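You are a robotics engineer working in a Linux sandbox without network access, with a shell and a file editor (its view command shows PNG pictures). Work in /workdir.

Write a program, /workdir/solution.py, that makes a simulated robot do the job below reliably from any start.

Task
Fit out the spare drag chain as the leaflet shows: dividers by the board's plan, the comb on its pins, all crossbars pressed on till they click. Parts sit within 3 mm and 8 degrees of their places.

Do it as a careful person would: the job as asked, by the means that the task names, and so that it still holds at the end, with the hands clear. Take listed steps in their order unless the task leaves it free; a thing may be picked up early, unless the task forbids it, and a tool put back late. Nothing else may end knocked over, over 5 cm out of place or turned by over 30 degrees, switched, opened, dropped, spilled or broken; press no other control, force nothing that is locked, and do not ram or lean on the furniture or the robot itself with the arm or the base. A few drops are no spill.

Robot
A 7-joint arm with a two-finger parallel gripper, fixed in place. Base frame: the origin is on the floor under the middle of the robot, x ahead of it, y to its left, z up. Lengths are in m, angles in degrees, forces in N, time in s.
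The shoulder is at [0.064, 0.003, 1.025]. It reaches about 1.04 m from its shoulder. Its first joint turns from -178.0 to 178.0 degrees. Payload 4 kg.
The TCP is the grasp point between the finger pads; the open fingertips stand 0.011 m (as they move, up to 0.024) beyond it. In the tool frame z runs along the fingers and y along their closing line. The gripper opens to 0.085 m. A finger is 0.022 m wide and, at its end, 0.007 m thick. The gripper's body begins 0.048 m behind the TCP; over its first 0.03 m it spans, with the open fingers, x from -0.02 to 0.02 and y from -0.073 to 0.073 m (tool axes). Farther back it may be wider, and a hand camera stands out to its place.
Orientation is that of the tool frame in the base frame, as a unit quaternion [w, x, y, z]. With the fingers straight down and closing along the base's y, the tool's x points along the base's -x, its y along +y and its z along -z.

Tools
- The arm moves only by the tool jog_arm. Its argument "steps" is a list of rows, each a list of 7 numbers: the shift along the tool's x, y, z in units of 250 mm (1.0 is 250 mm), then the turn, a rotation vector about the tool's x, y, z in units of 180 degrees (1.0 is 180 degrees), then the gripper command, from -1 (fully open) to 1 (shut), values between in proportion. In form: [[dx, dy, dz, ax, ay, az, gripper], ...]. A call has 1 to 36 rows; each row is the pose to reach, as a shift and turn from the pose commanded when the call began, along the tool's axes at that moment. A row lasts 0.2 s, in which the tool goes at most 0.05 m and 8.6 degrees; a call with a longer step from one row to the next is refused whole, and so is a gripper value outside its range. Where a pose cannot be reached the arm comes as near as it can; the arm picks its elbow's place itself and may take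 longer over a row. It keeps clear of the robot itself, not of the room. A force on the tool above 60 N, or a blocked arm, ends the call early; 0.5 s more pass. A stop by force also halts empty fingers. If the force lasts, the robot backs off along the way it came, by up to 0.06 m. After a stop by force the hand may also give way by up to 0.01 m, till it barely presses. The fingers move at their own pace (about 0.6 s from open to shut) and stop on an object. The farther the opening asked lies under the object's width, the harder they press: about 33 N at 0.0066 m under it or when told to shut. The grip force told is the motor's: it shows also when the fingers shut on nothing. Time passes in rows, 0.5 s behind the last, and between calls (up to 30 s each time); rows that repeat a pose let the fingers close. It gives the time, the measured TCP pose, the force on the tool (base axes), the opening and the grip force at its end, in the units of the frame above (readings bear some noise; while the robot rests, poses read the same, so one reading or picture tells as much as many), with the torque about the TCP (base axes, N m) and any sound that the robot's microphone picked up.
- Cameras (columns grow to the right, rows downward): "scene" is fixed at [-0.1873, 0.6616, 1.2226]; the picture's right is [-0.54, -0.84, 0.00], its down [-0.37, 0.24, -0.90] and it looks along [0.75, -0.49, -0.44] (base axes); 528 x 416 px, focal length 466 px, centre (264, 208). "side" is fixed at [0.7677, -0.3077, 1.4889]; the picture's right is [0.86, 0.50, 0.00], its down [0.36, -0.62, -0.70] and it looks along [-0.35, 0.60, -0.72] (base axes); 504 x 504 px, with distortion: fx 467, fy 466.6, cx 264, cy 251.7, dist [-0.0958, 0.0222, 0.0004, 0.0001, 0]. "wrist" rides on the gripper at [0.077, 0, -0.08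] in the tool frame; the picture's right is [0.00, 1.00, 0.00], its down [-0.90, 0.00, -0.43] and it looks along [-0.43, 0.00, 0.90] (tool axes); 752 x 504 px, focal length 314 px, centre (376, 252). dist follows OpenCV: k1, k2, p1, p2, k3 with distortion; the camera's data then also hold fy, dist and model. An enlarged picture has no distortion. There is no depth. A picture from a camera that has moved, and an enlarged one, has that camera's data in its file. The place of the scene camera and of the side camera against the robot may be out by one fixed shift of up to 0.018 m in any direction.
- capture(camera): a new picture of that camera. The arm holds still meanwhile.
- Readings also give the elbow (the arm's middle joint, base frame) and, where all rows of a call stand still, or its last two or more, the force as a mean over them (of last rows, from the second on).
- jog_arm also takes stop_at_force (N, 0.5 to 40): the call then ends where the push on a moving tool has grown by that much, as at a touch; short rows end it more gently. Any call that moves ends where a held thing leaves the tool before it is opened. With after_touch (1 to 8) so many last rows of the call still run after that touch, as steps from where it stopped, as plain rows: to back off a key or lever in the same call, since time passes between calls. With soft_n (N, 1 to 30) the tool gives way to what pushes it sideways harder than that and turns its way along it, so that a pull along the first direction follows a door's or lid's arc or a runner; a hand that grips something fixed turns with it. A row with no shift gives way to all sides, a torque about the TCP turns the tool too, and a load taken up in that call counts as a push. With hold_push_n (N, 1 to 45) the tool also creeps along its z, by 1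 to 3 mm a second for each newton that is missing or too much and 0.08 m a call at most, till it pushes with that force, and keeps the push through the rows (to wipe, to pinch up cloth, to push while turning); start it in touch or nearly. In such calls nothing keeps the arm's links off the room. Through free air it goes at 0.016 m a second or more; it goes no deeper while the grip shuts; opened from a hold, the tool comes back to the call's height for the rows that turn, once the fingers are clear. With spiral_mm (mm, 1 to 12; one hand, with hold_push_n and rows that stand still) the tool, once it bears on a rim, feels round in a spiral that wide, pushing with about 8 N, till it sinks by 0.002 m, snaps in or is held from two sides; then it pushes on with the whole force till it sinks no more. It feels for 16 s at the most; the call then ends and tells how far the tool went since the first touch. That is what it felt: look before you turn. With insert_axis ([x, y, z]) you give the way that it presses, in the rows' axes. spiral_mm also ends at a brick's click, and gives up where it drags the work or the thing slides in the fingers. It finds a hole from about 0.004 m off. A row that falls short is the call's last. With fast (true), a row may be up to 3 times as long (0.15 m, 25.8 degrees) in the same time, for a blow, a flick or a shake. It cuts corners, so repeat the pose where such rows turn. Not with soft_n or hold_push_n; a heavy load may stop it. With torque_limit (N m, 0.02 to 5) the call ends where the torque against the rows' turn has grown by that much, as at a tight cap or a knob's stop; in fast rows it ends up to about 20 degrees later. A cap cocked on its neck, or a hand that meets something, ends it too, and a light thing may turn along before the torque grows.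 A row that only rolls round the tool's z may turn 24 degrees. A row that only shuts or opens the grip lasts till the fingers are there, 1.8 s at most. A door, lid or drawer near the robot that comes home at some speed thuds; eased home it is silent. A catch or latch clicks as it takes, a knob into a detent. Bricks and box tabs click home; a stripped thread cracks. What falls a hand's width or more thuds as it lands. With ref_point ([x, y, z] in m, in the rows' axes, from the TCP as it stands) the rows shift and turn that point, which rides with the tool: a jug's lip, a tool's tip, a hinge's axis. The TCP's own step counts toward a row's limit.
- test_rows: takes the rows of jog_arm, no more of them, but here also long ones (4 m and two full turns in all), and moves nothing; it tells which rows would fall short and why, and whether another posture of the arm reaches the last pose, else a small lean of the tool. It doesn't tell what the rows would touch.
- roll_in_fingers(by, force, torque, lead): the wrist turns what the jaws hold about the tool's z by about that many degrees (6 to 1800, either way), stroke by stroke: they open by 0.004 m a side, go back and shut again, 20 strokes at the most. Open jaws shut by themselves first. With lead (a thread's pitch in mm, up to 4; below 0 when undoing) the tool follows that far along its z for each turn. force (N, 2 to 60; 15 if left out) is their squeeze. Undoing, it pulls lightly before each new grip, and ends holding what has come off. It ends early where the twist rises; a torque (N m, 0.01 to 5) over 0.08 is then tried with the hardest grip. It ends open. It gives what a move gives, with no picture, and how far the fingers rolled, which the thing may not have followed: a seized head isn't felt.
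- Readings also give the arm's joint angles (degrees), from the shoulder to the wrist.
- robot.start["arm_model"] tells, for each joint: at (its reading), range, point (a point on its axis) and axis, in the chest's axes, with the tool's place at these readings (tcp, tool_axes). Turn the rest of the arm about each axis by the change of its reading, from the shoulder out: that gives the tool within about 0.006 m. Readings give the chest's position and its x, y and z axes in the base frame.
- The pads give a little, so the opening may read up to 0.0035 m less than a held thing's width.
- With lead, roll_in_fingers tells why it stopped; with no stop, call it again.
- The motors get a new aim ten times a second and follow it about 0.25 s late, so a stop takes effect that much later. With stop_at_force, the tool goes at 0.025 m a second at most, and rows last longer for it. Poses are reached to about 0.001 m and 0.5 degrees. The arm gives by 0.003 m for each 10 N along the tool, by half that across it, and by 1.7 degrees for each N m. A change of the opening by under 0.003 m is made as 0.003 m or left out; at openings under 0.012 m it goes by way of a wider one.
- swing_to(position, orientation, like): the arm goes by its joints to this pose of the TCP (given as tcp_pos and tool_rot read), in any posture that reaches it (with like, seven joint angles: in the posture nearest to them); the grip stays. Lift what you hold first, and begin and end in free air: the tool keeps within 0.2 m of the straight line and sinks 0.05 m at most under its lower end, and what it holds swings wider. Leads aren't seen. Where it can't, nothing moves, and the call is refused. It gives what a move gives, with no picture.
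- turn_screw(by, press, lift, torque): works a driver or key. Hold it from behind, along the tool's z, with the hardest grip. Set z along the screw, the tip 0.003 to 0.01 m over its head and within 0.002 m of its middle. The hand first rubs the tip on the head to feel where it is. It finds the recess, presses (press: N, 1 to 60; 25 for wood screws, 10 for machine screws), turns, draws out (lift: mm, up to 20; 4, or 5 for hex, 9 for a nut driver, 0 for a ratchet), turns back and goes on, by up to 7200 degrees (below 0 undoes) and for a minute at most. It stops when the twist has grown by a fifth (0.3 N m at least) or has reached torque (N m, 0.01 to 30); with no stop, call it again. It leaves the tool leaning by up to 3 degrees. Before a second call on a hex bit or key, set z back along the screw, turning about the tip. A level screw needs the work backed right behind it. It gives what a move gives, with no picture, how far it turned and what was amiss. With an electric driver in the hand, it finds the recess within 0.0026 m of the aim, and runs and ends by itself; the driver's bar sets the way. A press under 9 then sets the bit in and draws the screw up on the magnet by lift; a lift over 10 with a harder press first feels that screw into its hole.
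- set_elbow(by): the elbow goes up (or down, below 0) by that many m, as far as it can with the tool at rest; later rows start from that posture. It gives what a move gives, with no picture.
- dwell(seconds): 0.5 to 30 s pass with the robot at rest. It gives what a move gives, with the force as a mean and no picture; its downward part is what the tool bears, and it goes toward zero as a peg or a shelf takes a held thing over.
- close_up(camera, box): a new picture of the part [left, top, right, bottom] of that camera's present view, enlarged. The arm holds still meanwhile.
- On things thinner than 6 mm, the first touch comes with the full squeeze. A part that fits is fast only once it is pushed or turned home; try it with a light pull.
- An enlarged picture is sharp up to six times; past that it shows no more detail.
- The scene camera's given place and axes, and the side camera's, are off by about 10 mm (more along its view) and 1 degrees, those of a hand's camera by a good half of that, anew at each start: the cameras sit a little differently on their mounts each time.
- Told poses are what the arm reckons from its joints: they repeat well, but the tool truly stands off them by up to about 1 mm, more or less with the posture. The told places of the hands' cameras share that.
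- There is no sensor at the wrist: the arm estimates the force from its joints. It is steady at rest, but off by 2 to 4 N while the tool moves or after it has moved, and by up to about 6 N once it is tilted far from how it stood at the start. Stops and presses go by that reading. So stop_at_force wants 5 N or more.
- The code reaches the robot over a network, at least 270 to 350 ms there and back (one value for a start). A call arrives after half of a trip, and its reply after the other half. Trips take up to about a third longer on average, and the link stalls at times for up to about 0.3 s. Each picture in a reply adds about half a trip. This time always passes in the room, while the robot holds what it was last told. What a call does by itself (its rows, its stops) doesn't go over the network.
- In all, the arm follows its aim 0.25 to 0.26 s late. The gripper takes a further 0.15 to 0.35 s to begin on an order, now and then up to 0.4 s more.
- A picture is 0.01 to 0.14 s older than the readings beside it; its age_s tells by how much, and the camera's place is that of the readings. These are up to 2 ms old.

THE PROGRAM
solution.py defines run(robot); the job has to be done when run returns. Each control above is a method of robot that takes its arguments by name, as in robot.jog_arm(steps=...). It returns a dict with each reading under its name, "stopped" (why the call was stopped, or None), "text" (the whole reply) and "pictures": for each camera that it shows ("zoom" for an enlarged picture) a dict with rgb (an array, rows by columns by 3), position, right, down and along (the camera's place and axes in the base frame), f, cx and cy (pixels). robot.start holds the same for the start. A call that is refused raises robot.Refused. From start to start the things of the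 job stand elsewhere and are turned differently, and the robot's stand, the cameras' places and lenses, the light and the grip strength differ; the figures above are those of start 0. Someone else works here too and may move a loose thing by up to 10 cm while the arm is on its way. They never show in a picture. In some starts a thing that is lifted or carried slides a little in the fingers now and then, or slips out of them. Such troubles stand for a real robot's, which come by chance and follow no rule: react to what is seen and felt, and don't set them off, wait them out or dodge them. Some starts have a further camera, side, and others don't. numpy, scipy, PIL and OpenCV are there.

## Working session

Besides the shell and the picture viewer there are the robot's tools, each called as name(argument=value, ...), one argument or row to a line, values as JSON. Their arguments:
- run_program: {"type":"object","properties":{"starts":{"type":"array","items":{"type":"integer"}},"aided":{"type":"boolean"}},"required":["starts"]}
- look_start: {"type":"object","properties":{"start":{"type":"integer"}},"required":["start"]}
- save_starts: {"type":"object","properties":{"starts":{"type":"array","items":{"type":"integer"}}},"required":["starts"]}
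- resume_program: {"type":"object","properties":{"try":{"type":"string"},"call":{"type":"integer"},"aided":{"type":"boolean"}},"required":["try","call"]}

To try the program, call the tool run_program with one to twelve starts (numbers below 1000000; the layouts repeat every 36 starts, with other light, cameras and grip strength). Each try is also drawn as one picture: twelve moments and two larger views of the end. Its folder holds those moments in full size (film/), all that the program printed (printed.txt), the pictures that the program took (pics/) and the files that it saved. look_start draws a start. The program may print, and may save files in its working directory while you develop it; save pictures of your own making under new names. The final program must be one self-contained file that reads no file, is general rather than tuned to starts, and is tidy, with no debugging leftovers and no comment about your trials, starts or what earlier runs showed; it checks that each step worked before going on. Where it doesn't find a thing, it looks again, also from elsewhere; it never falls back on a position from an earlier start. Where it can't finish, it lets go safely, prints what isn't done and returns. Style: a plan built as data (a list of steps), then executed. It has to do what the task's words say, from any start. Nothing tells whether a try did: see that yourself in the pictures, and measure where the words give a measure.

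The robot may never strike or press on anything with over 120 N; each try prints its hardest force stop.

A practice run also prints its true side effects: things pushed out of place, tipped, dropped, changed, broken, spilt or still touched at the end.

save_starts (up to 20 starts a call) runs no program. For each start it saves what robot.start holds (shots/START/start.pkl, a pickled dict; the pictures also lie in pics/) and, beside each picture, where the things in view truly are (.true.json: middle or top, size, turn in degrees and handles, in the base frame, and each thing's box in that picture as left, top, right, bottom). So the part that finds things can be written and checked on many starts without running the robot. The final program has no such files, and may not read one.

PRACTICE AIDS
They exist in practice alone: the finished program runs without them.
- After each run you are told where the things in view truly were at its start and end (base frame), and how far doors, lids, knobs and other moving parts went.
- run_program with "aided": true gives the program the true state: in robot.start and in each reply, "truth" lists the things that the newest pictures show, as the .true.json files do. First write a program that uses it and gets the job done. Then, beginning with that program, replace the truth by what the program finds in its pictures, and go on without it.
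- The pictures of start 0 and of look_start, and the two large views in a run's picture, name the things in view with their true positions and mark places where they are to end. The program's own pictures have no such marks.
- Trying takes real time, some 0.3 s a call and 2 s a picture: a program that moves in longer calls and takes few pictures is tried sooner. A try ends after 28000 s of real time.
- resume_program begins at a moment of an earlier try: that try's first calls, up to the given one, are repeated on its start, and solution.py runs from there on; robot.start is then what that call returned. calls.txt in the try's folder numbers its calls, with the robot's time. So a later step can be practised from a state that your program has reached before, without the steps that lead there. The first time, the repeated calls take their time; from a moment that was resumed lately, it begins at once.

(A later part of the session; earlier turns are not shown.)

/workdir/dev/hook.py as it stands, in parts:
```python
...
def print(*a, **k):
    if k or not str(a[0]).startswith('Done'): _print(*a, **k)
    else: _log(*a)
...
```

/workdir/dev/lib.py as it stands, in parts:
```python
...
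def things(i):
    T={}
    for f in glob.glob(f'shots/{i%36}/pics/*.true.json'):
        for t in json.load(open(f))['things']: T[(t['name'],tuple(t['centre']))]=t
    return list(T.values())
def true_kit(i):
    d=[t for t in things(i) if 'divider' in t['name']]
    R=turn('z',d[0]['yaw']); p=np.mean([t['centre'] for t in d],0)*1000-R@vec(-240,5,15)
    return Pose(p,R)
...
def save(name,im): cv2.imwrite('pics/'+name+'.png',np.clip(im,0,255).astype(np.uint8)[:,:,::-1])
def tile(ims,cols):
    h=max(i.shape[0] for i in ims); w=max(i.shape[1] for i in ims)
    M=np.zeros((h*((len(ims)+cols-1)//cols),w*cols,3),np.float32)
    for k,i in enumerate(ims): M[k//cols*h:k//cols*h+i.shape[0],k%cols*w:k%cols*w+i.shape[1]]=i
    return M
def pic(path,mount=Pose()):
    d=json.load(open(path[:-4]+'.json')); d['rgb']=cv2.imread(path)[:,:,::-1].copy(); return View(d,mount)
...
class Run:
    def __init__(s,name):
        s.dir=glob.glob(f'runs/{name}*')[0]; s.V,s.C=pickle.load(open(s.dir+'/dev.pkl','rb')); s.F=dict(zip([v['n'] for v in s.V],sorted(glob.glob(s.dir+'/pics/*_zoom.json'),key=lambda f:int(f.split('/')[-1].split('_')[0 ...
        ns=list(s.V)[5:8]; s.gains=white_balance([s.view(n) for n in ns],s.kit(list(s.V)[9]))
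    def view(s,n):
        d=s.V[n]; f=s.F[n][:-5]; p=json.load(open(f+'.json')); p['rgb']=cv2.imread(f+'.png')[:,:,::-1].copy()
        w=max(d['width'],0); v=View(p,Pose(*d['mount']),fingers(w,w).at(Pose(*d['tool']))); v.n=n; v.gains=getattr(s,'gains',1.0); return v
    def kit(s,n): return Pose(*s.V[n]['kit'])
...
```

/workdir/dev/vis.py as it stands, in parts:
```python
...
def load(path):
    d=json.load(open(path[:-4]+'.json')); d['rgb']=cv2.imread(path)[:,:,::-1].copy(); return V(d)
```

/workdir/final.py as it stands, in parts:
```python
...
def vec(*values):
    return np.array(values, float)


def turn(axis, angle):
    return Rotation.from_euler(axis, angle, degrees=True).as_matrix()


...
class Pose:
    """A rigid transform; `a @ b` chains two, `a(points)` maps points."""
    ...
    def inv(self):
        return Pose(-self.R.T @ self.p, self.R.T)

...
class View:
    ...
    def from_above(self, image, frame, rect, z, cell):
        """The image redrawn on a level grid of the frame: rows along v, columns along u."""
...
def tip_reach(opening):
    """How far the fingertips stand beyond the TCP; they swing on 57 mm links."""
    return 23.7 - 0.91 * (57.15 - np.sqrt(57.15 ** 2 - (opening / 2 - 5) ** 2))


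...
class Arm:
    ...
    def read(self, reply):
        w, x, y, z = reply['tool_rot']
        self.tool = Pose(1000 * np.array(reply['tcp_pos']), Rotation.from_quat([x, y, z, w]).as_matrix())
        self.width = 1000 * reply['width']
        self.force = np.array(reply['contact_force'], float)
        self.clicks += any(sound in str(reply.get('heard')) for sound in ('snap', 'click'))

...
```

View /workdir/pics/m.png

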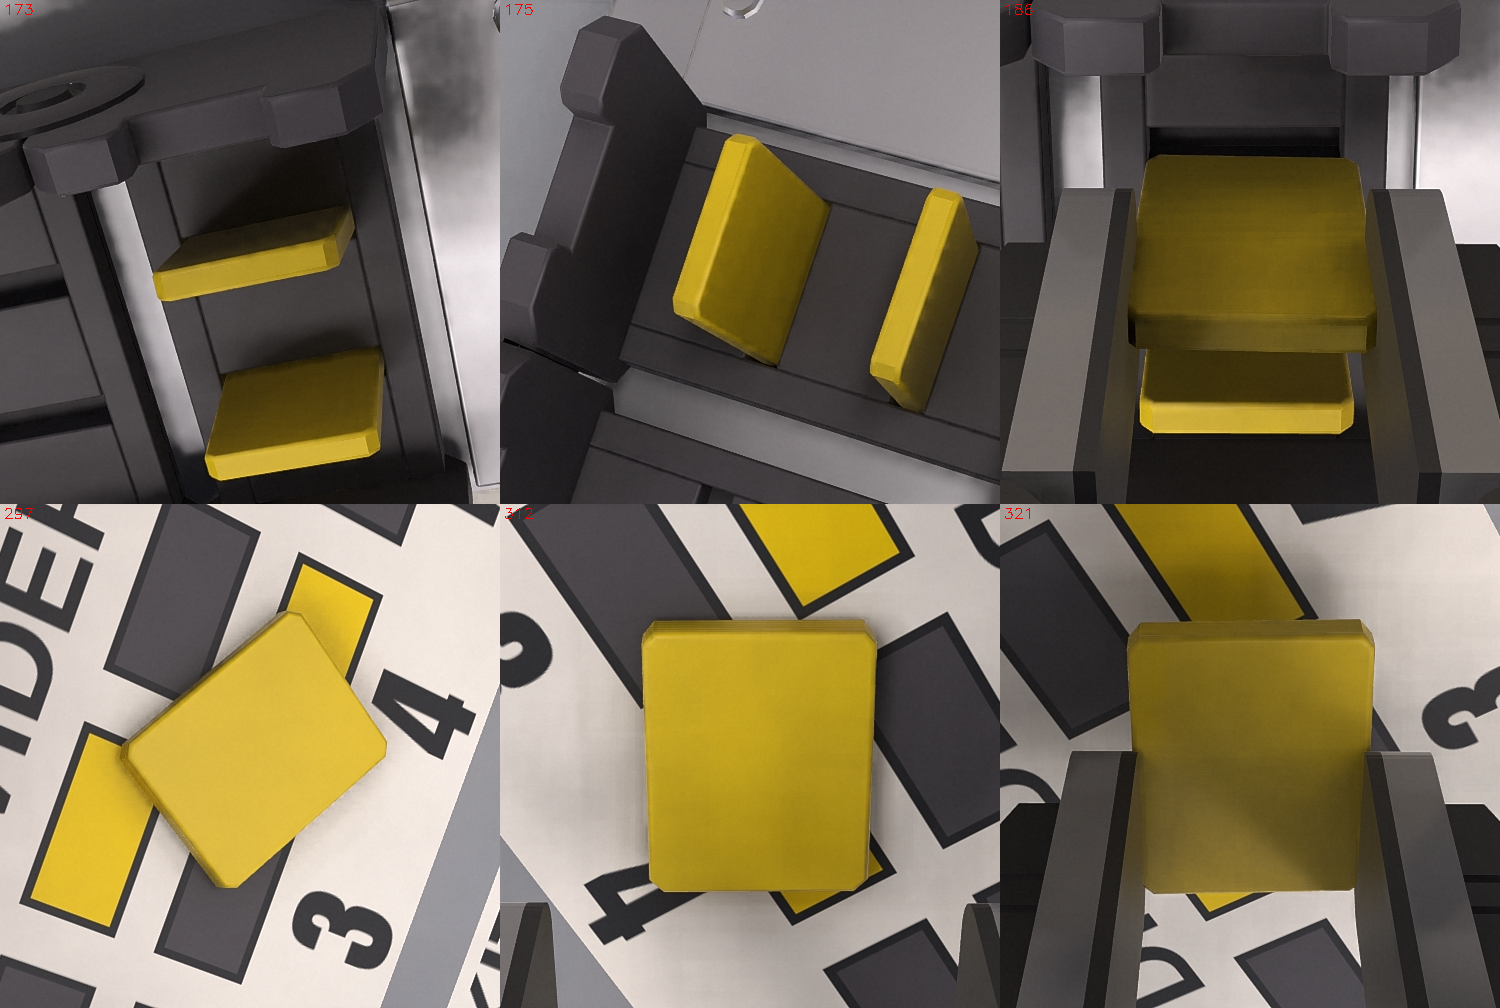

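```bash
cd /workdir && cat > dev/sumlog.py <<'EOF'
import sys,re,glob,numpy as np
np.set_printoptions(suppress=True,precision=1,linewidth=200)
def arr(s): return np.array(s.split(),float)
for d in sorted(glob.glob(f'runs/{sys.argv[1]}_start*')):
    L=open(d+'/log.txt').read().split('\n'); print('==',d)
    sv=[arr(re.search(r'\[([-\d. ]+)\] yaw',l)[1]) for l in L if ' survey ' in l]
    for l in L:
        if 'inspect' in l and 'divider' not in l:
            p=arr(re.search(r'\[([-\d. ]+)\] yaw',l)[1])
            if sv and min(np.linalg.norm(p-s) for s in sv)>8: print('  far from survey',l[:150])
        if 'grasp cost' in l and float(l.split('cost')[1].split()[0])>3: print('  ',l[:170])
    for key in ('inspect','measure_hold','is_seated'):
        for kind in ('divider','comb','crossbar'):
            e=[arr(re.search(r'true-est \[([-\d. ]+)\]',l)[1]) for l in L if key in l and kind in l and 'true-est' in l]
            if e and kind!='comb': print('  ',key,kind,np.mean(e,0),np.std(e,0),end=';')
        print()
EOF
python3 dev/sumlog.py 014
```

```text
== runs/014_start1
   inspect divider [ 0.5 -0.1 -0.9] [0.3 0.3 0.3];   inspect crossbar [ 0.5 -0.7 -1.5] [0.4 0.4 0.2];
   measure_hold divider [ 0.2 -0.2 -0.2] [0.3 0.2 0.5];   measure_hold crossbar [ 0.3 -0.8 -1.9] [0.4 0.3 0.8];
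   is_seated divider [ 0.6 -0.3 -0.8] [0.3 0.3 0.2];   is_seated crossbar [ 0.5 -0.4 -0.7] [0.5 0.1 0.3];
== runs/014_start13
   [175 347s]     grasp cost 3.5 w 24.0/36.0 pad 56 lean 5/10 head 13/13 strain 0.0/0.0 intr 0/0 to [109.1  51.   29.7] yaw 0.0 pitch 0.0 roll 0.0 cpu 1.0
   [250 462s]     grasp cost 19.8 w 31.0/43.0 pad 66 lean 1/0 head -83/-105 strain 0.0/0.0 intr 0/0 to [-130.  -85.    2.] yaw 0.0 pitch 0.0 roll 90.0 cpu 3.1
   [263 488s]     grasp cost 19.8 w 31.0/43.0 pad 66 lean 0/0 head 97/75 strain 0.0/0.0 intr 0/0 to [-130.  -85.    2.] yaw 0.0 pitch 0.0 roll 90.0 cpu 3.0
   [275 517s]     grasp cost 21.5 w 24.0/36.0 pad 57 lean 2/0 head 8/-113 strain 0.0/0.0 intr 0/0 to [ 40. -85.   2.] yaw -120.0 pitch 0.0 roll 90.0 cpu 2.2
   [297 558s]     grasp cost 19.9 w 31.0/43.0 pad 66 lean 2/0 head -22/-105 strain 0.2/0.0 intr 0/0 to [-130.  -85.    2.] yaw 0.0 pitch 0.0 roll 90.0 cpu 2.6
   [310 586s]     grasp cost 22.5 w 24.0/36.0 pad 38 lean 2/0 head 69/-113 strain 0.2/0.0 intr 0/0 to [ 40. -85.   2.] yaw -120.0 pitch 0.0 roll 90.0 cpu 2.5
   [330 625s]     grasp cost 22.5 w 24.0/36.0 pad 38 lean 2/0 head 70/-113 strain 0.2/0.0 intr 0/0 to [ 40. -85.   2.] yaw -120.0 pitch 0.0 roll 90.0 cpu 2.8
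   inspect divider [-0.3  1.1 -0.8] [0.4 0.6 0.5];
   measure_hold divider [-0.4  1.5 -1.3] [0.6 0.9 1.5];
   is_seated divider [-0.6  1.2 -0.4] [0.1 0.4 0.1];
== runs/014_start14
   [338 624s]     grasp cost 11.7 w 76.0/85.0 pad 76 lean 30/35 head 105/62 strain 0.4/0.0 intr 0/0 to [-130.   -85.     7.9] yaw 90.0 pitch 0.0 roll 25.0 cpu 9.0
  far from survey [360 674s] inspect True crossbar [-134.5  -85.4    6.3] yaw 90.0 pitch -0.1 roll 0.6 [0.89 0.98 0.67]  |true-est [ 0.2 -0.7 -1.3] yaw 180 tilt 0
   inspect divider [ 0.4 -0.6 -0.5] [0.3 0.3 0.1];   inspect crossbar [ 0.1 -0.8 -1.5] [0.3 0.3 0.3];
   measure_hold divider [ 0.  -0.5  0.4] [0.2 0.4 0.5];   measure_hold crossbar [ 0.2 -1.2 -1.5] [0.6 0.6 0.7];
   is_seated divider [ 0.1 -0.6 -0.8] [0.2 0.3 0.2];   is_seated crossbar [-0.1 -0.8 -0.8] [0.3 0.3 0.1];
== runs/014_start2
   inspect divider [-0.7  0.6 -0.4] [0.3 0.3 0.2];   inspect crossbar [-0.4  0.7 -1.4] [0.4 0.3 0.3];
   measure_hold divider [-0.4  0.4 -0.3] [0.5 0.2 0.5];   measure_hold crossbar [-0.6 -0.4 -2.2] [0.3 0.6 0.9];
   is_seated divider [-0.8  0.8 -0.7] [0.3 0.2 0.1];   is_seated crossbar [-0.6  0.5 -0.6] [0.3 0.4 0.2];
== runs/014_start23
   [180 356s]     grasp cost 19.3 w 26.0/38.0 pad 132 lean 0/0 head -84/-49 strain 0.2/0.0 intr 0/0 to [-130.  -85.    8.] yaw 60.0 pitch 0.0 roll 90.0 cpu 6.5
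  far from survey [203 406s] inspect True comb [-130.8  -83.9    8.7] yaw 60.2 pitch -0.0 roll 90.7 [0.91 0.5  0.91 0.45 0.61]  |true-est [ 0.9 -0.7 -1.3] yaw 141 tilt 
   [203 406s]     grasp cost 11.3 w 54.0/66.0 pad 172 lean 31/45 head 41/99 strain 0.3/0.0 intr 0/0 to [-130.   -85.    14.6] yaw 120.0 pitch 0.0 roll 15.0 cpu 6.4
  far from survey [224 454s] inspect True comb [-134.1  -86.4   13.4] yaw 120.4 pitch 0.4 roll 0.4 [0.91 0.91 0.41 0.4  0.56]  |true-est [ 0.6 -0.3 -1. ] yaw -150 tilt 
   inspect divider [ 0.9  0.4 -0.8] [0.3 0.4 0.3];   inspect crossbar [ 0.8 -0.  -0.9] [0.3 0.3 0.8];
   measure_hold divider [ 0.3  0.  -0.3] [0.6 0.3 0.7];   measure_hold crossbar [ 0.6 -0.3 -1.8] [0.4 0.8 1.3];
   is_seated divider [ 0.7  0.4 -1. ] [0.2 0.1 0.2];   is_seated crossbar [ 0.9  0.1 -0.6] [0.4 0.3 0.2];
== runs/014_start3
   inspect divider [-0.5  0.1 -0.1] [0.3 0.3 0.3];   inspect crossbar [-0.5  0.2 -0.9] [0.3 0.3 0.4];
   measure_hold divider [-0.1  0.1  0.5] [0.2 0.3 0.5];   measure_hold crossbar [-0.5 -0.5 -1.5] [0.3 0.6 0.9];
   is_seated divider [-0.1  0.5 -0.3] [0.2 0.3 0.3];   is_seated crossbar [-0.4  0.4 -0.4] [0.2 0.2 0.2];
== runs/014_start5
   inspect divider [-0.2  0.7 -1. ] [0.3 0.2 0.2];   inspect crossbar [-0.2  0.7 -1.6] [0.5 0.2 0.1];
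   measure_hold divider [0.4 0.5 0.1] [0.4 0.3 0.4];   measure_hold crossbar [-0.1  0.1 -1.5] [0.3 0.3 0.7];
   is_seated divider [ 0.1  1.  -1.1] [0.3 0.2 0.1];   is_seated crossbar [-0.2  0.6 -0.7] [0.3 0.3 0.2];
== runs/014_start6
   inspect divider [-0.3  0.7 -1.5] [0.4 0.3 0.5];   inspect crossbar [ 0.5  0.4 -1.8] [0.3 0.3 0.4];
   measure_hold divider [-0.2  0.4 -0.8] [0.3 0.3 0.4];   measure_hold crossbar [ 0.3  0.5 -1.9] [0.3 0.8 1. ];
   is_seated divider [-0.6  0.5 -1.2] [0.2 0.3 0.3];   is_seated crossbar [ 0.2  0.8 -1.2] [0.4 0.3 0.4];
```

```bash
cd /workdir && cat > dev/moved.py <<'EOF'
exec(open('dev/lib.py').read())
import re
for d in sorted(glob.glob(f'runs/{sys.argv[1]}_start*')):
    i=int(d.split('start')[1]); kit=true_kit(i); T=[kit.inv()(1000*np.array(t['centre'])) for t in things(i) if 'comb' in t['name'] or 'crossbar' in t['name']]
    sv=[np.array(re.search(r'\[([-\d. ]+)\] yaw',l)[1].split(),float) for l in open(d+'/log.txt') if ' survey ' in l and 'divider' not in l][:7]
    print(d,len(T),len(sv),np.array([min(np.linalg.norm(t-s) for s in sv) for t in T]).round(0))
EOF
python3 dev/moved.py 014; grep -h "survey" runs/014_start{2,6}/log.txt | cut -c1-150; grep -v "push\|picked" runs/014_start2/log.txt | sed -n 10,24p | cut -c1-170; python3 - <<'EOF'
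import json,glob
for i in range(40):
    for f in glob.glob(f'/workdir/shots/{i}/pics/*.true.json'):
        for t in json.load(open(f))['things']:
            if 'leaflet' in t['name']: print(i,t)
EOF
```

```text
runs/014_start1 7 7 [1. 2. 1. 1. 2. 2. 1.]
runs/014_start13 7 7 [2. 2. 2. 2. 2. 1. 1.]
runs/014_start14 7 7 [1. 1. 1. 0. 1. 1. 1.]
runs/014_start2 7 7 [1. 2. 2. 2. 3. 2. 1.]
runs/014_start23 7 7 [1. 2. 2. 2. 3. 0. 3.]
runs/014_start3 7 7 [4. 2. 1. 1. 2. 1. 2.]
runs/014_start5 7 7 [1. 2. 2. 3. 2. 2. 1.]
runs/014_start6 7 7 [1. 3. 3. 2. 2. 2. 2.]
[19 52s]   survey comb [ -51. -143.   14.] yaw 149.5 pitch 0.5 roll 4.1  |true-est [-0.3  0.2 -0.8] yaw 59 tilt 0
[19 52s]   survey crossbar [320.6  75.1   3.6] yaw 46.7 pitch -8.9 roll 2.0  |true-est [-0.   1.3 -0.5] yaw 136 tilt 12
[19 52s]   survey crossbar [ 225.1 -148.8    6.9] yaw 2.5 pitch 0.4 roll 7.8  |true-est [-0.6  0.4 -1.7] yaw 92 tilt 0
[19 52s]   survey crossbar [156.2 -87.2   8.1] yaw 163.9 pitch 2.8 roll -5.3  |true-est [-1.1  1.  -2.9] yaw -106 tilt 0
[19 52s]   survey crossbar [ 298.9 -134.6    5.6] yaw 77.1 pitch 0.7 roll 2.9  |true-est [-0.2  1.1 -0.4] yaw -14 tilt 0
[19 52s]   survey crossbar [244.9  69.8   6.8] yaw 89.8 pitch -0.7 roll -8.8  |true-est [-0.7  1.  -1.6] yaw 0 tilt 0
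[19 52s]   survey crossbar [204.8  69.8   6.7] yaw 89.9 pitch -0.5 roll -5.4  |true-est [-0.9  0.3 -1.5] yaw 0 tilt 0
[19 50s]   survey comb [-151.2  -75.8   13.2] yaw 75.8 pitch -0.6 roll 2.2  |true-est [-0.5  0.2 -0.9] yaw -14 tilt 0
[19 50s]   survey crossbar [358.5  98.8  -1.9] yaw 130.7 pitch 0.1 roll 3.9  |true-est [-0.5  0.6 -2.8] yaw 41 tilt 0
[19 50s]   survey crossbar [184.8 -92.2   6.6] yaw 22.7 pitch 0.5 roll 127.1  |true-est [-0.6  0.6 -2.3] yaw -67 tilt 0
[19 50s]   survey crossbar [177.5 143.9   7.4] yaw 118.1 pitch -0.5 roll 0.9  |true-est [ 0.2  1.3 -3.2] yaw 28 tilt 0
[19 50s]   survey crossbar [257.4  71.5   7.4] yaw 135.9 pitch 0.1 roll -1.8  |true-est [ 0.2  1.  -3.1] yaw -134 tilt 0
[19 50s]   survey crossbar [344.2 -22.5   2.7] yaw 171.1 pitch 6.1 roll 1.3  |true-est [ 1.2  0.3 -2.4] yaw 81 tilt 7
[19 50s]   survey crossbar [244.4 -60.3   7. ] yaw 89.9 pitch 0.2 roll -4.8  |true-est [-0.2  0.6 -2.7] yaw 0 tilt 0
[19 52s] cells YY...YY...YY
[23 70s] inspect True divider [-215.3    4.6   15.4] yaw -0.2 pitch -0.9 roll -0.7 [0.97 0.97 0.25]  |true-est [-0.8  0.4 -0.2] yaw 0 tilt 0
[23 70s]     grasp cost 0.3 w 4.0/16.0 pad 308 lean 1/0 head 62/72 strain 0.0/0.0 intr 0/0 to [-109.1   29.    29.7] yaw 0.0 pitch 0.0 roll 0.0 cpu 0.1
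[25 76s]     pick divider [-0.2  0.5 -0. ] [ 0.  -0.  -0.2] merit 0.83  |true-est [-0.5 -0.1 -0.2] yaw 0 tilt 0
[34 91s]     measure_hold divider [-0.2 -0.2 -0.2] [ 0.  -0.1  0. ] merit 0.78  |true-est [-0.6  0.5 -0.2] yaw 0 tilt 1
[34 91s]     measure_hold divider [ 0.  -0.3 -0.3] [ 0.2 -2.4 -0. ] merit 0.84  |true-est [-0.8  0.6 -0. ] yaw 0 tilt 1
[45 109s]     is_seated divider [0.2 0.  0.1] [-0.3  0.2 -0.2] merit 0.95  |true-est [-0.4  0.7 -0.7] yaw 0 tilt 0
[45 109s] Done: divider in link 1, near slot
[49 116s] inspect True divider [-215.1   89.6   15.8] yaw -0.2 pitch -0.8 roll -0.7 [0.97 0.97 0.24]  |true-est [-0.2  0.9 -0.6] yaw 0 tilt 0
[49 116s]     grasp cost 0.7 w 4.0/16.0 pad 299 lean 11/10 head 65/73 strain 0.1/0.0 intr 0/0 to [-109.1   51.    29.7] yaw 0.0 pitch 0.0 roll 0.0 cpu 0.2
[51 121s]     pick divider [-0.4  0.2 -0. ] [ 0.  -0.  -0.2] merit 0.87  |true-est [ 0.2  0.7 -0.6] yaw 0 tilt 0
[60 136s]     measure_hold divider [-0.2 -0.  -0.2] [-0.  -0.2 -0. ] merit 0.81  |true-est [-0.3  0.2 -0.6] yaw 0 tilt 1
[60 136s]     measure_hold divider [ 0.1 -0.  -0.6] [-0.  -1.8 -0. ] merit 0.82  |true-est [-0.7  0.2 -0.3] yaw 0 tilt 1
[71 155s]     is_seated divider [ 0.2 -0.1  0.1] [-0.9  0.5  0.2] merit 0.95  |true-est [-1.1  0.8 -0.6] yaw 0 tilt 0
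[71 155s] Done: divider in link 1, far slot
15 {'name': 'chain leaflet', 'centre': [0.57, 0.542, 0.873], 'size': [0.42, 0.193, 0.265], 'yaw': -39.0, 'tilt': 0, 'foot_top_z': [0.74, 1.005], 'box': [386, 122, 752, 504]}
15 {'name': 'chain leaflet', 'centre': [0.57, 0.542, 0.873], 'size': [0.42, 0.193, 0.265], 'yaw': -39.0, 'tilt': 0, 'foot_top_z': [0.74, 1.005], 'box': [323, 89, 531, 339]}
15 {'name': 'chain leaflet', 'centre': [0.57, 0.542, 0.873], 'size': [0.42, 0.193, 0.265], 'yaw': -39.0, 'tilt': 0, 'foot_top_z': [0.74, 1.005], 'box': [0, 56, 178, 289]}
18 {'name': 'chain leaflet', 'centre': [0.527, 0.642, 0.873], 'size': [0.42, 0.193, 0.265], 'yaw': -40.0, 'tilt': 0, 'foot_top_z': [0.74, 1.005], 'box': [416, 185, 752, 504]}
18 {'name': 'chain leaflet', 'centre': [0.527, 0.642, 0.873], 'size': [0.42, 0.193, 0.265], 'yaw': -40.0, 'tilt': 0, 'foot_top_z': [0.74, 1.005], 'box': [-7, 78, 221, 342]}
18 {'name': 'chain leaflet', 'centre': [0.527, 0.642, 0.873], 'size': [0.42, 0.193, 0.265], 'yaw': -40.0, 'tilt': 0, 'foot_top_z': [0.74, 1.005], 'box': [273, 77, 479, 250]}
31 {'name': 'chain leaflet', 'centre': [0.593, 0.546, 0.873], 'size': [0.42, 0.193, 0.265], 'yaw': -37.0, 'tilt': 0, 'foot_top_z': [0.74, 1.005], 'box': [394, 117, 752, 504]}
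31 {'name': 'chain leaflet', 'centre': [0.593, 0.546, 0.873], 'size': [0.42, 0.193, 0.265], 'yaw': -37.0, 'tilt': 0, 'foot_top_z': [0.74, 1.005], 'box': [317, 118, 535, 370]}
31 {'name': 'chain leaflet', 'centre': [0.593, 0.546, 0.873], 'size': [0.42, 0.193, 0.265], 'yaw': -37.0, 'tilt': 0, 'foot_top_z': [0.74, 1.005], 'box': [118, 122, 283, 258]}
```

```bash
cd /workdir && cat > dev/t9.py <<'EOF'
exec(open('dev/lib.py').read())
ims=[]
for i in (15,18,31):
    t=[t for t in things(i) if 'leaflet' in t['name']][0]
    fr=Pose((1000*t['centre'][0],1000*t['centre'][1],740),turn('z',t['yaw']))@Pose((0,-96.5,0),turn('x',65))
    f=[f for f in glob.glob(f'shots/{i}/pics/*.true.json') if 'leaflet' in open(f).read()]
    for g in f:
        if 'wrist' in g: continue
        v=pic(g.replace('.true.json','.png')); ims.append(v.from_above(v.rgb,fr,(-250,250,-30,330),0,1.0)[0][::-1])
save('m',tile(ims,3))
EOF
python3 dev/t9.py
```

```text
(no output)
```

View /workdir/pics/m.png

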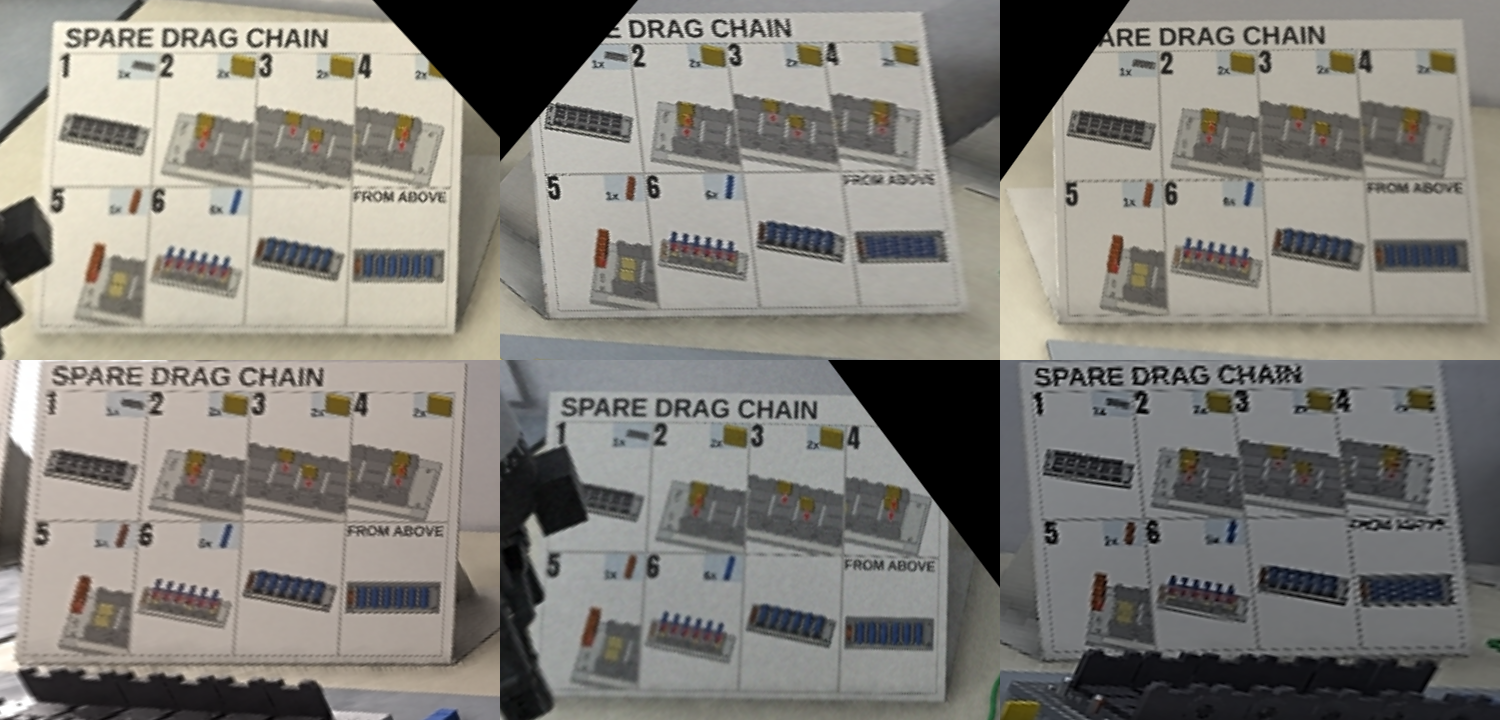

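```bash
cd /workdir && cat > dev/t9.py <<'EOF'
exec(open('dev/lib.py').read())
LEAF={1:(627,602,-37),2:(675,631,-48),3:(740,657,-60),5:(700,610,-47),6:(556,691,-53),14:(605,634,-57),23:(659,656,-30)}
ims=[]
for i in (1,2,3,5,14,23):
    x,y,yaw=LEAF[i]
    fr=Pose((x,y,740),turn('z',yaw))@Pose((0,-96.5,0),turn('x',62))
    R=Run(f'014_start{i}/'); v=R.view(19)
    im=v.from_above(v.rgb,fr,(-250,250,-30,330),0,1.0)[0][::-1].copy()
    for u in range(-200,201,100):
        for w in range(0,301,100): cv2.drawMarker(im,(u+250,329-w),(255,0,0),0,8)
    ims.append(im)
save('m',tile(ims,3))
EOF
python3 dev/t9.py
```

```text
Traceback (most recent call last):
  File "/workdir/dev/t9.py", line 7, in <module>
    R=Run(f'014_start{i}/'); v=R.view(19)
  File "<string>", line 43, in __init__
NotADirectoryError: [Errno 20] Not a directory: 'runs/014_start1/dev.pkl/dev.pkl'
```

View /workdir/pics/m.png

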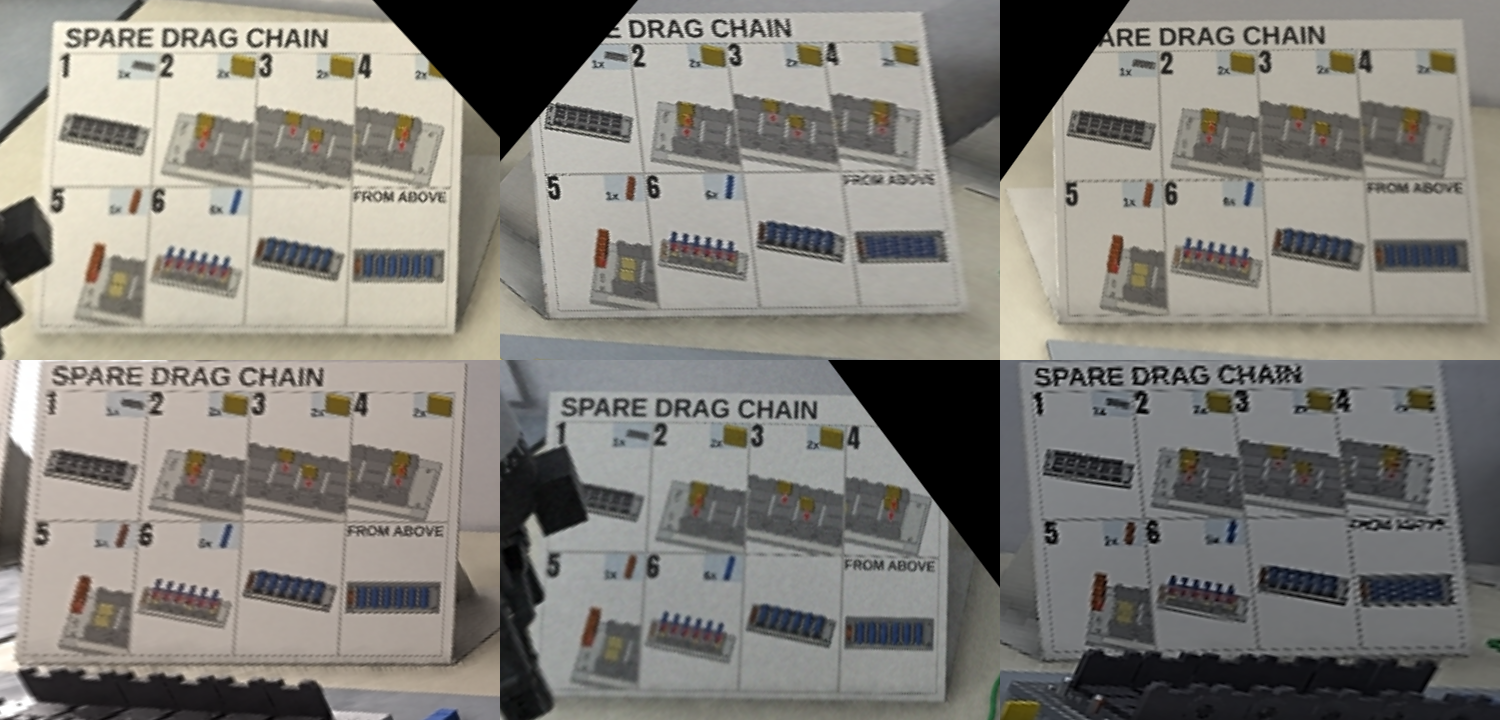

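```bash
cd /workdir && sed -i "s|s.dir=glob.glob(f'runs/{name}\*')\[0\]|s.dir=f'runs/{name}' if os.path.isdir(f'runs/{name}') else glob.glob(f'runs/{name}*')[0]|" dev/lib.py && cat > dev/t9.py <<'EOF'
exec(open('dev/lib.py').read())
LEAF={1:(627,602,-37),2:(675,631,-48),3:(740,657,-60),5:(700,610,-47),6:(556,691,-53),14:(605,634,-57),23:(659,656,-30)}
ims=[]
for i in (2,5,14):
    x,y,yaw=LEAF[i]
    fr=Pose((x,y,740),turn('z',yaw))@Pose((0,-96.5,0),turn('x',62))
    R=Run(f'014_start{i}'); v=R.view(3); v.camera=v.told@Pose(*R.V[23]['mount'])
    im=v.from_above(v.rgb,fr,(-250,250,-30,330),0,1.0)[0][::-1].copy()
    for u in range(-200,201,100):
        for w in range(0,301,100): cv2.drawMarker(im,(u+250,329-w),(255,0,0),0,8)
    ims.append(im)
save('m',tile(ims,3))
EOF
python3 dev/t9.py && echo ok
```

```text
ok
```

View /workdir/pics/m.png

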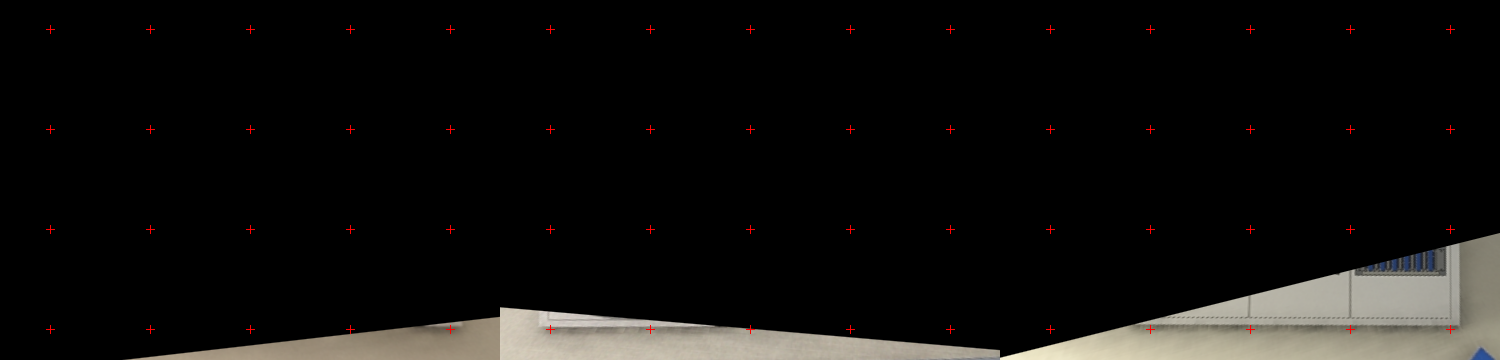

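```bash
cd /workdir && cat > dev/t10.py <<'EOF'
exec(open('dev/lib.py').read())
for i in (1,2,3,5,6,14,23):
    R=Run(f'014_start{i}'); kit=true_kit(i); out=[]
    for n,d in R.V.items():
        if 30<n<200:
            P=sorted([tuple(kit.inv()(1000*np.array(t['centre'])).round(1)[:2])+(t['tilt'],) for t in d['truth'] if 'divider' in t['name'] and abs(t['centre'][2]-0.778)<0.003])
            P=sorted((round(float(p[1]),1),p[2]) for p in P if p[0]<-100)
            if P and (not out or out[-1][1]!=P): out.append((n,P))
    print(i,out)
EOF
python3 dev/t10.py; sed -n '52,72p' runs/014_start1/calls.txt | tr '\n' ';'; grep -A9 "Done: divider in link 1, near" runs/014_start1/log.txt | cut -c1-170; cat dev/e6.py | head -50
```

```text
1 [(42, [(28.3, 0)]), (68, [(27.6, 5), (51.0, 0)]), (108, [(27.6, 6), (51.0, 0)])]
2 [(43, [(29.6, 0)]), (69, [(27.5, 9), (51.6, 0)]), (94, [(27.5, 10), (51.6, 0)]), (111, [(26.8, 10), (51.6, 0)]), (120, [(26.8, 11), (51.6, 0)])]
3 [(41, [(29.6, 0)]), (66, [(26.8, 11), (51.6, 0)])]
5 [(40, [(29.6, 0)]), (64, [(29.6, 0), (51.6, 0)])]
6 [(43, [(29.4, 0)]), (68, [(29.4, 0), (51.3, 0)])]
14 [(43, [(29.0, 0)]), (69, [(29.0, 0), (51.7, 0)])]
23 [(43, [(29.3, 0)]), (69, [(29.3, 0), (51.2, 0)])]
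52 122.9 s jog_arm;53 124.1 s jog_arm;54 126.5 s jog_arm;55 128.6 s jog_arm;56 130.0 s jog_arm;57 131.6 s jog_arm;58 134.5 s jog_arm;59 134.8 s close_up;60 136.3 s jog_arm;61 137.5 s jog_arm;62 138.7 s jog_arm;63 141.2 s jog_arm;64 142.2 s jog_arm;65 143.8 s jog_arm;66 145.4 s jog_arm;67 147.9 s jog_arm;68 148.2 s close_up;69 152.0 s jog_arm;70 152.3 s close_up;71 155.7 s jog_arm;72 156.0 s close_up;[44 109s] Done: divider in link 1, near slot
[48 116s] inspect True divider [-215.    89.8   15.4] yaw -0.2 pitch -0.6 roll -0.6 [0.97 0.97 0.25]  |true-est [ 0.2 -0.2 -0.8] yaw -0 tilt 0
[48 116s]     grasp cost 0.3 w 4.0/16.0 pad 308 lean 1/0 head 76/86 strain 0.0/0.0 intr 0/0 to [-109.1   51.    29.7] yaw 0.0 pitch 0.0 roll 0.0 cpu 0.1
[50 120s]     pick divider [-0.  0. -0.] [ 0.1 -0.   0.1] merit 0.97  |true-est [ 0.3 -0.2 -0.8] yaw -0 tilt 0
[57 132s]     picked w 4.0 J [ 63.  53.  10.  67. -10.  61.  82.]
[59 134s]     measure_hold divider [-0.   0.1 -0.4] [ 0.  -0.3 -0. ] merit 0.78  |true-est [ 0.5 -0.2 -0.6] yaw -0 tilt 1
[59 134s]     measure_hold divider [-0.1  0.3 -0.4] [-0.1 -3.  -0. ] merit 0.86  |true-est [ 0.6 -0.4 -0.6] yaw -0 tilt 1
[63 141s]     push: over aim [0.4 0.2 3.3] F [ 1.6 -2.7  6.8]
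[70 152s]     is_seated divider [ 0.2  0.3 -0.3] [-0.6  0.4 -0.1] merit 0.94  |true-est [ 0.9 -0.5 -0.8] yaw -0 tilt 0
[70 152s] Done: divider in link 1, far slot
import pickle
def run(robot):
    arm=Arm(robot); log={}
    def pic(tag,box=None):
        p=robot.capture(camera='wrist')['pictures']['wrist'] if box is None else robot.close_up(camera='wrist',box=[float(b) for b in box])['pictures']['zoom']
        log[tag]=p; return p
    def go(g,tag=''):
        ok=arm.go(g); ok or print(tag,'short',arm.strain(g),arm.joints)
    hints=[spot_kit(View(p),(300,0,750),750) for p in robot.start['pictures'].values()]
    sc,F=max(hints,key=lambda h:h[0])
    arm.go(Pose((*arm.tool.p[:2],1110),arm.tool.R))
    az=arm.bearing(F((40,-80,0))) if sc>0.5 else arm.bearing(arm.tool.p)
    arm.swing(Pose(arm.shoulder*(1,1,0)+turn('z',az)@vec(430,0,1110),turn('z',az)@turn('y',-20)@DOWN))
    v=View(pic('over')); sc2,kit=spot_kit(v,vec(*v.camera.p[:2],750),500); print('score',sc,sc2)
    views=[];guesses=[]
    for k,(h,t) in enumerate([(0,-15),(75,-5),(0,12),(-75,-5)]):
        go(arm.viewpoint(kit((40,-85,0)),240,h,t),f'cal{k}')
        v=View(pic(f'cal{k}',[376-250,10,376+250,345])); views.append(v)
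        s,g=match_drawing(v,[kit@Pose(R=turn('z',y)) for y in np.arange(-2,2.1,1)],(-70,150,-150,-35),25,1.0); guesses.append(g)
    kit,mount,share=fit_labels(views,guesses,Pose(),True)
    print('kit',np.round(kit.p,2),azimuth(kit.R[:,0]),'mount',np.round(mount.p,2),np.round(rotvec_of(mount.R),2),np.round(share,2))
    log['kit']=(kit.p,kit.R); log['mount']=(mount.p,mount.R)
    def kview(u,v,h,yaw,t):
        R=kit.R@turn('z',yaw)@turn('y',t)@DOWN; return Pose(kit((u,v,h))-R@CAMERA_IN_TOOL.p,R)
    go(kview(30,-110,400,90,-20),'survey'); pic('survey')
    go(kview(-100,50,240,90,-20),'left'); pic('left',[226,140,526,340]); pic('left_full')
    go(kview(100,50,240,90,-20),'right'); pic('right',[226,140,526,340]); pic('right_full')
    go(kview(220,-60,260,90,-20),'barsA'); pic('barsA',[76,0,676,400])
    go(kview(300,-20,240,150,-10),'barsB'); pic('barsB',[76,0,676,400])
    go(kview(-120,-100,240,90,-10),'combA'); pic('combA',[126,0,626,335])
    go(kview(-200,-110,240,150,0),'combB'); pic('combB',[126,0,626,335])
    pickle.dump(log,open('log.pkl','wb'))
```

```bash
cd /workdir && cat > dev/t11.py <<'EOF'
exec(open('dev/lib.py').read())
ims=[]
for run,n in (('014_start13',13),('014_start13',186),('014_start1',59)):
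    R=Run(run); v=R.view(n); tool=Pose(*R.V[n]['tool']); v.camera=v.told@Pose(*R.V[23 if 23 in R.V else 24]['mount']); w=R.V[n]['width']
    fr=tool@Pose((11,w/2,tip_reach(w)),np.column_stack([vec(0,1,0),vec(0,0,1),vec(1,0,0)]))
    im=v.from_above(v.rgb,fr,(-10,30,-45,5),0,0.1)[0][::-1].copy()*1.5
    for y in range(0,30,5):
        for z in range(-40,1,5): cv2.drawMarker(im,(y*10+100,499-(z*10+450)),(255,0,0),0,5)
    ims.append(im)
save('m',tile(ims,3))
EOF
python3 dev/t11.py && echo ok
```

```text
ok
```

View /workdir/pics/m.png

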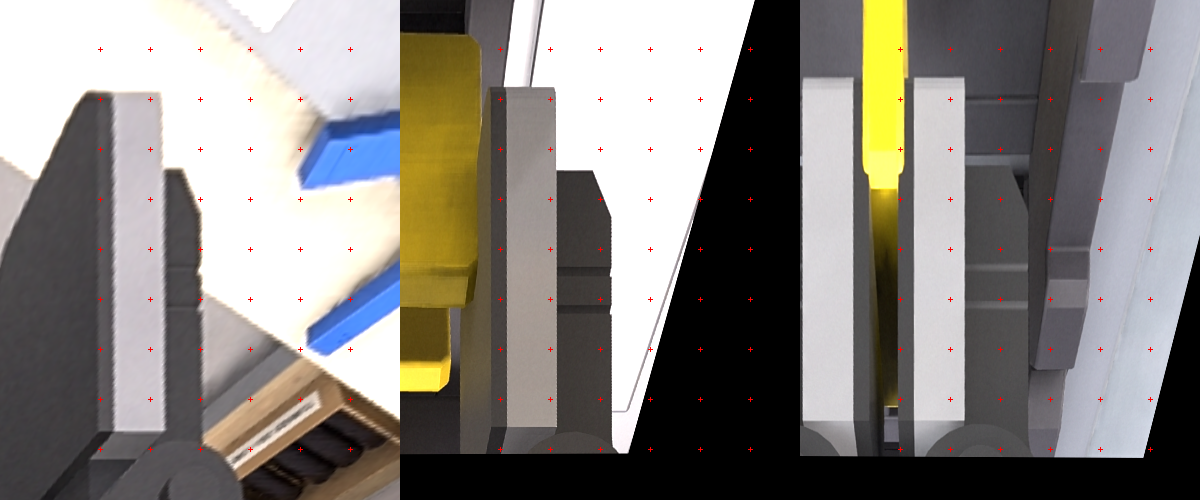

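```bash
cd /workdir && grep -A9 "Done: divider in link 1, near" runs/014_start3/log.txt | cut -c1-170; sed -n '55,67p' runs/014_start3/calls.txt | tr '\n' ';'; cat > solution.py <<'EOF'
import numpy as np
def run(robot):
    def t(tag,o=None):
        c=robot.capture(camera='wrist')
        print(tag,o and (o['width'],o['tcp_pos'],o['contact_force']),[(t['centre'],t['tilt']) for t in c['truth'] if 'divider' in t['name'] and t['centre'][2]>0.772])
    def g(w): return 1-2*w/85
    t('start')
    for w in (7.6,11.0,14.5):
        o=robot.jog_arm(steps=[[0,0,0,0,0,0,g(w)]]*5); t(f'open {w}',o)
    o=robot.jog_arm(steps=[[0,0,-0.03*k,0,0,0,g(14.5)] for k in range(1,5)]); t('up',o)
EOF
```

```text
[43 105s] Done: divider in link 1, near slot
[47 112s] inspect True divider [-214.5   89.9   14.9] yaw -0.1 pitch 0.4 roll 0.3 [0.93 0.93 0.23]  |true-est [-0.5  0.6  0.4] yaw 0 tilt 0
[47 112s]     grasp cost 1.5 w 4.0/16.0 pad 300 lean 15/15 head 74/82 strain 0.4/0.0 intr 0/0 to [-109.1   51.    29.7] yaw 0.0 pitch 0.0 roll 0.0 cpu 0.2
[49 118s]     pick divider [-0.5 -0.1 -0. ] [-0.  -0.   0.2] merit 0.85  |true-est [0.  0.6 0.4] yaw 0 tilt 0
[55 128s]     picked w 4.1000000000000005 J [ 45.  72. -39.  35.  23.  74.  71.]
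[57 131s]     measure_hold divider [ 0.1 -0.   0.1] [ 0.   0.2 -0. ] merit 0.61  |true-est [-0.1  0.1  1. ] yaw 0 tilt 1
[57 131s]     measure_hold divider [ 0.2 -0.1 -0.1] [ 0.1  1.2 -0. ] merit 0.61  |true-est [-0.2  0.2  1.2] yaw 0 tilt 1
[61 138s]     push: over aim [-0.7  0.1  3.2] F [-0.6 -1.1  4.9]
[68 150s]     is_seated divider [-0.4  0.  -0.2] [ 0.  -0.2  0.2] merit 0.92  |true-est [-0.2  0.6 -0.1] yaw 0 tilt 0
[68 150s] Done: divider in link 1, far slot
55 128.2 s jog_arm;56 131.1 s jog_arm;57 131.4 s close_up;58 133.0 s jog_arm;59 134.3 s jog_arm;60 135.5 s jog_arm;61 138.2 s jog_arm;62 139.3 s jog_arm;63 140.9 s jog_arm;64 142.6 s jog_arm;65 145.3 s jog_arm;66 145.6 s close_up;67 150.3 s jog_arm;
```

resume_program(
  try="014_start3",
  call=61,
  aided=true,
)

```text
start 3: the program ran to its end; ended at 149 s after 9 calls; force stops 0; side effects: none; picture: runs/015_start3/film.png
truly, at the start (base frame, m): yellow divider middle [0.407, 0.626, 0.764], turned -45.0 degrees; yellow divider middle [0.371, 0.661, 0.764], turned -45.0 degrees; yellow divider middle [0.346, 0.566, 0.764], turned -45.0 degrees; yellow divider middle [0.311, 0.601, 0.764], turned -45.0 degrees; yellow divider middle [0.286, 0.506, 0.764], turned -45.0 degrees; yellow divider middle [0.251, 0.541, 0.764], turned -45.0 degrees; strain relief comb middle [0.254, 0.402, 0.753], turned 54.0 degrees; blue crossbar middle [0.689, 0.315, 0.754], turned -45.0 degrees; blue crossbar middle [0.718, 0.286, 0.754], turned -45.0 degrees; blue crossbar middle [0.776, 0.214, 0.751], turned 52.0 degrees; blue crossbar middle [0.56, 0.253, 0.754], turned -169.0 degrees; blue crossbar middle [0.567, 0.132, 0.754], turned -51.0 degrees; blue crossbar middle [0.655, 0.184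, 0.754], turned -98.0 degrees
truly, at the end (base frame, m): yellow divider middle [0.454, 0.524, 0.778], turned -45.0 degrees; yellow divider middle [0.371, 0.661, 0.764], turned -45.0 degrees; yellow divider middle [0.437, 0.506, 0.778], turned -45.0 degrees; yellow divider middle [0.311, 0.601, 0.764], turned -45.0 degrees; yellow divider middle [0.286, 0.506, 0.764], turned -45.0 degrees; yellow divider middle [0.251, 0.541, 0.764], turned -45.0 degrees; strain relief comb middle [0.254, 0.402, 0.753], turned 54.0 degrees; blue crossbar middle [0.689, 0.315, 0.754], turned -45.0 degrees; blue crossbar middle [0.718, 0.286, 0.754], turned -45.0 degrees; blue crossbar middle [0.776, 0.214, 0.751], turned 51.0 degrees; blue crossbar middle [0.56, 0.253, 0.754], turned -169.0 degrees; blue crossbar middle [0.567, 0.132, 0.754], turned -51.0 degrees; blue crossbar middle [0.655, 0.184, 0.754], turned -98.0 degrees; spare drag chain middle [0.523, 0.438, 0.775], turned -45.0 degrees; chain kit board middle [0.495, 0.41, 0.748], turned -45.0 degrees; chain leaflet middle [0.74, 0.657, 0.873], turned -60.0 degrees
start None [([0.454, 0.524, 0.778], 0), ([0.439, 0.508, 0.778], 0)]
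open 7.6 (0.0082, [0.457, 0.5205, 0.8029], [-0.4, -0.1, 0.7]) [([0.454, 0.524, 0.778], 0), ([0.437, 0.506, 0.778], 11)]
open 11.0 (0.0109, [0.457, 0.5205, 0.803], [-0.4, -0.1, 0.9]) [([0.454, 0.524, 0.778], 0), ([0.437, 0.506, 0.778], 11)]
open 14.5 (0.015, [0.4567, 0.5203, 0.8028], [-0.9, -1.0, 0.6]) [([0.454, 0.524, 0.778], 0), ([0.437, 0.506, 0.778], 11)]
up (0.015, [0.4624, 0.5146, 0.829], [0.2, 0.5, -0.6]) [([0.454, 0.524, 0.778], 0), ([0.437, 0.506, 0.778], 11)]
```

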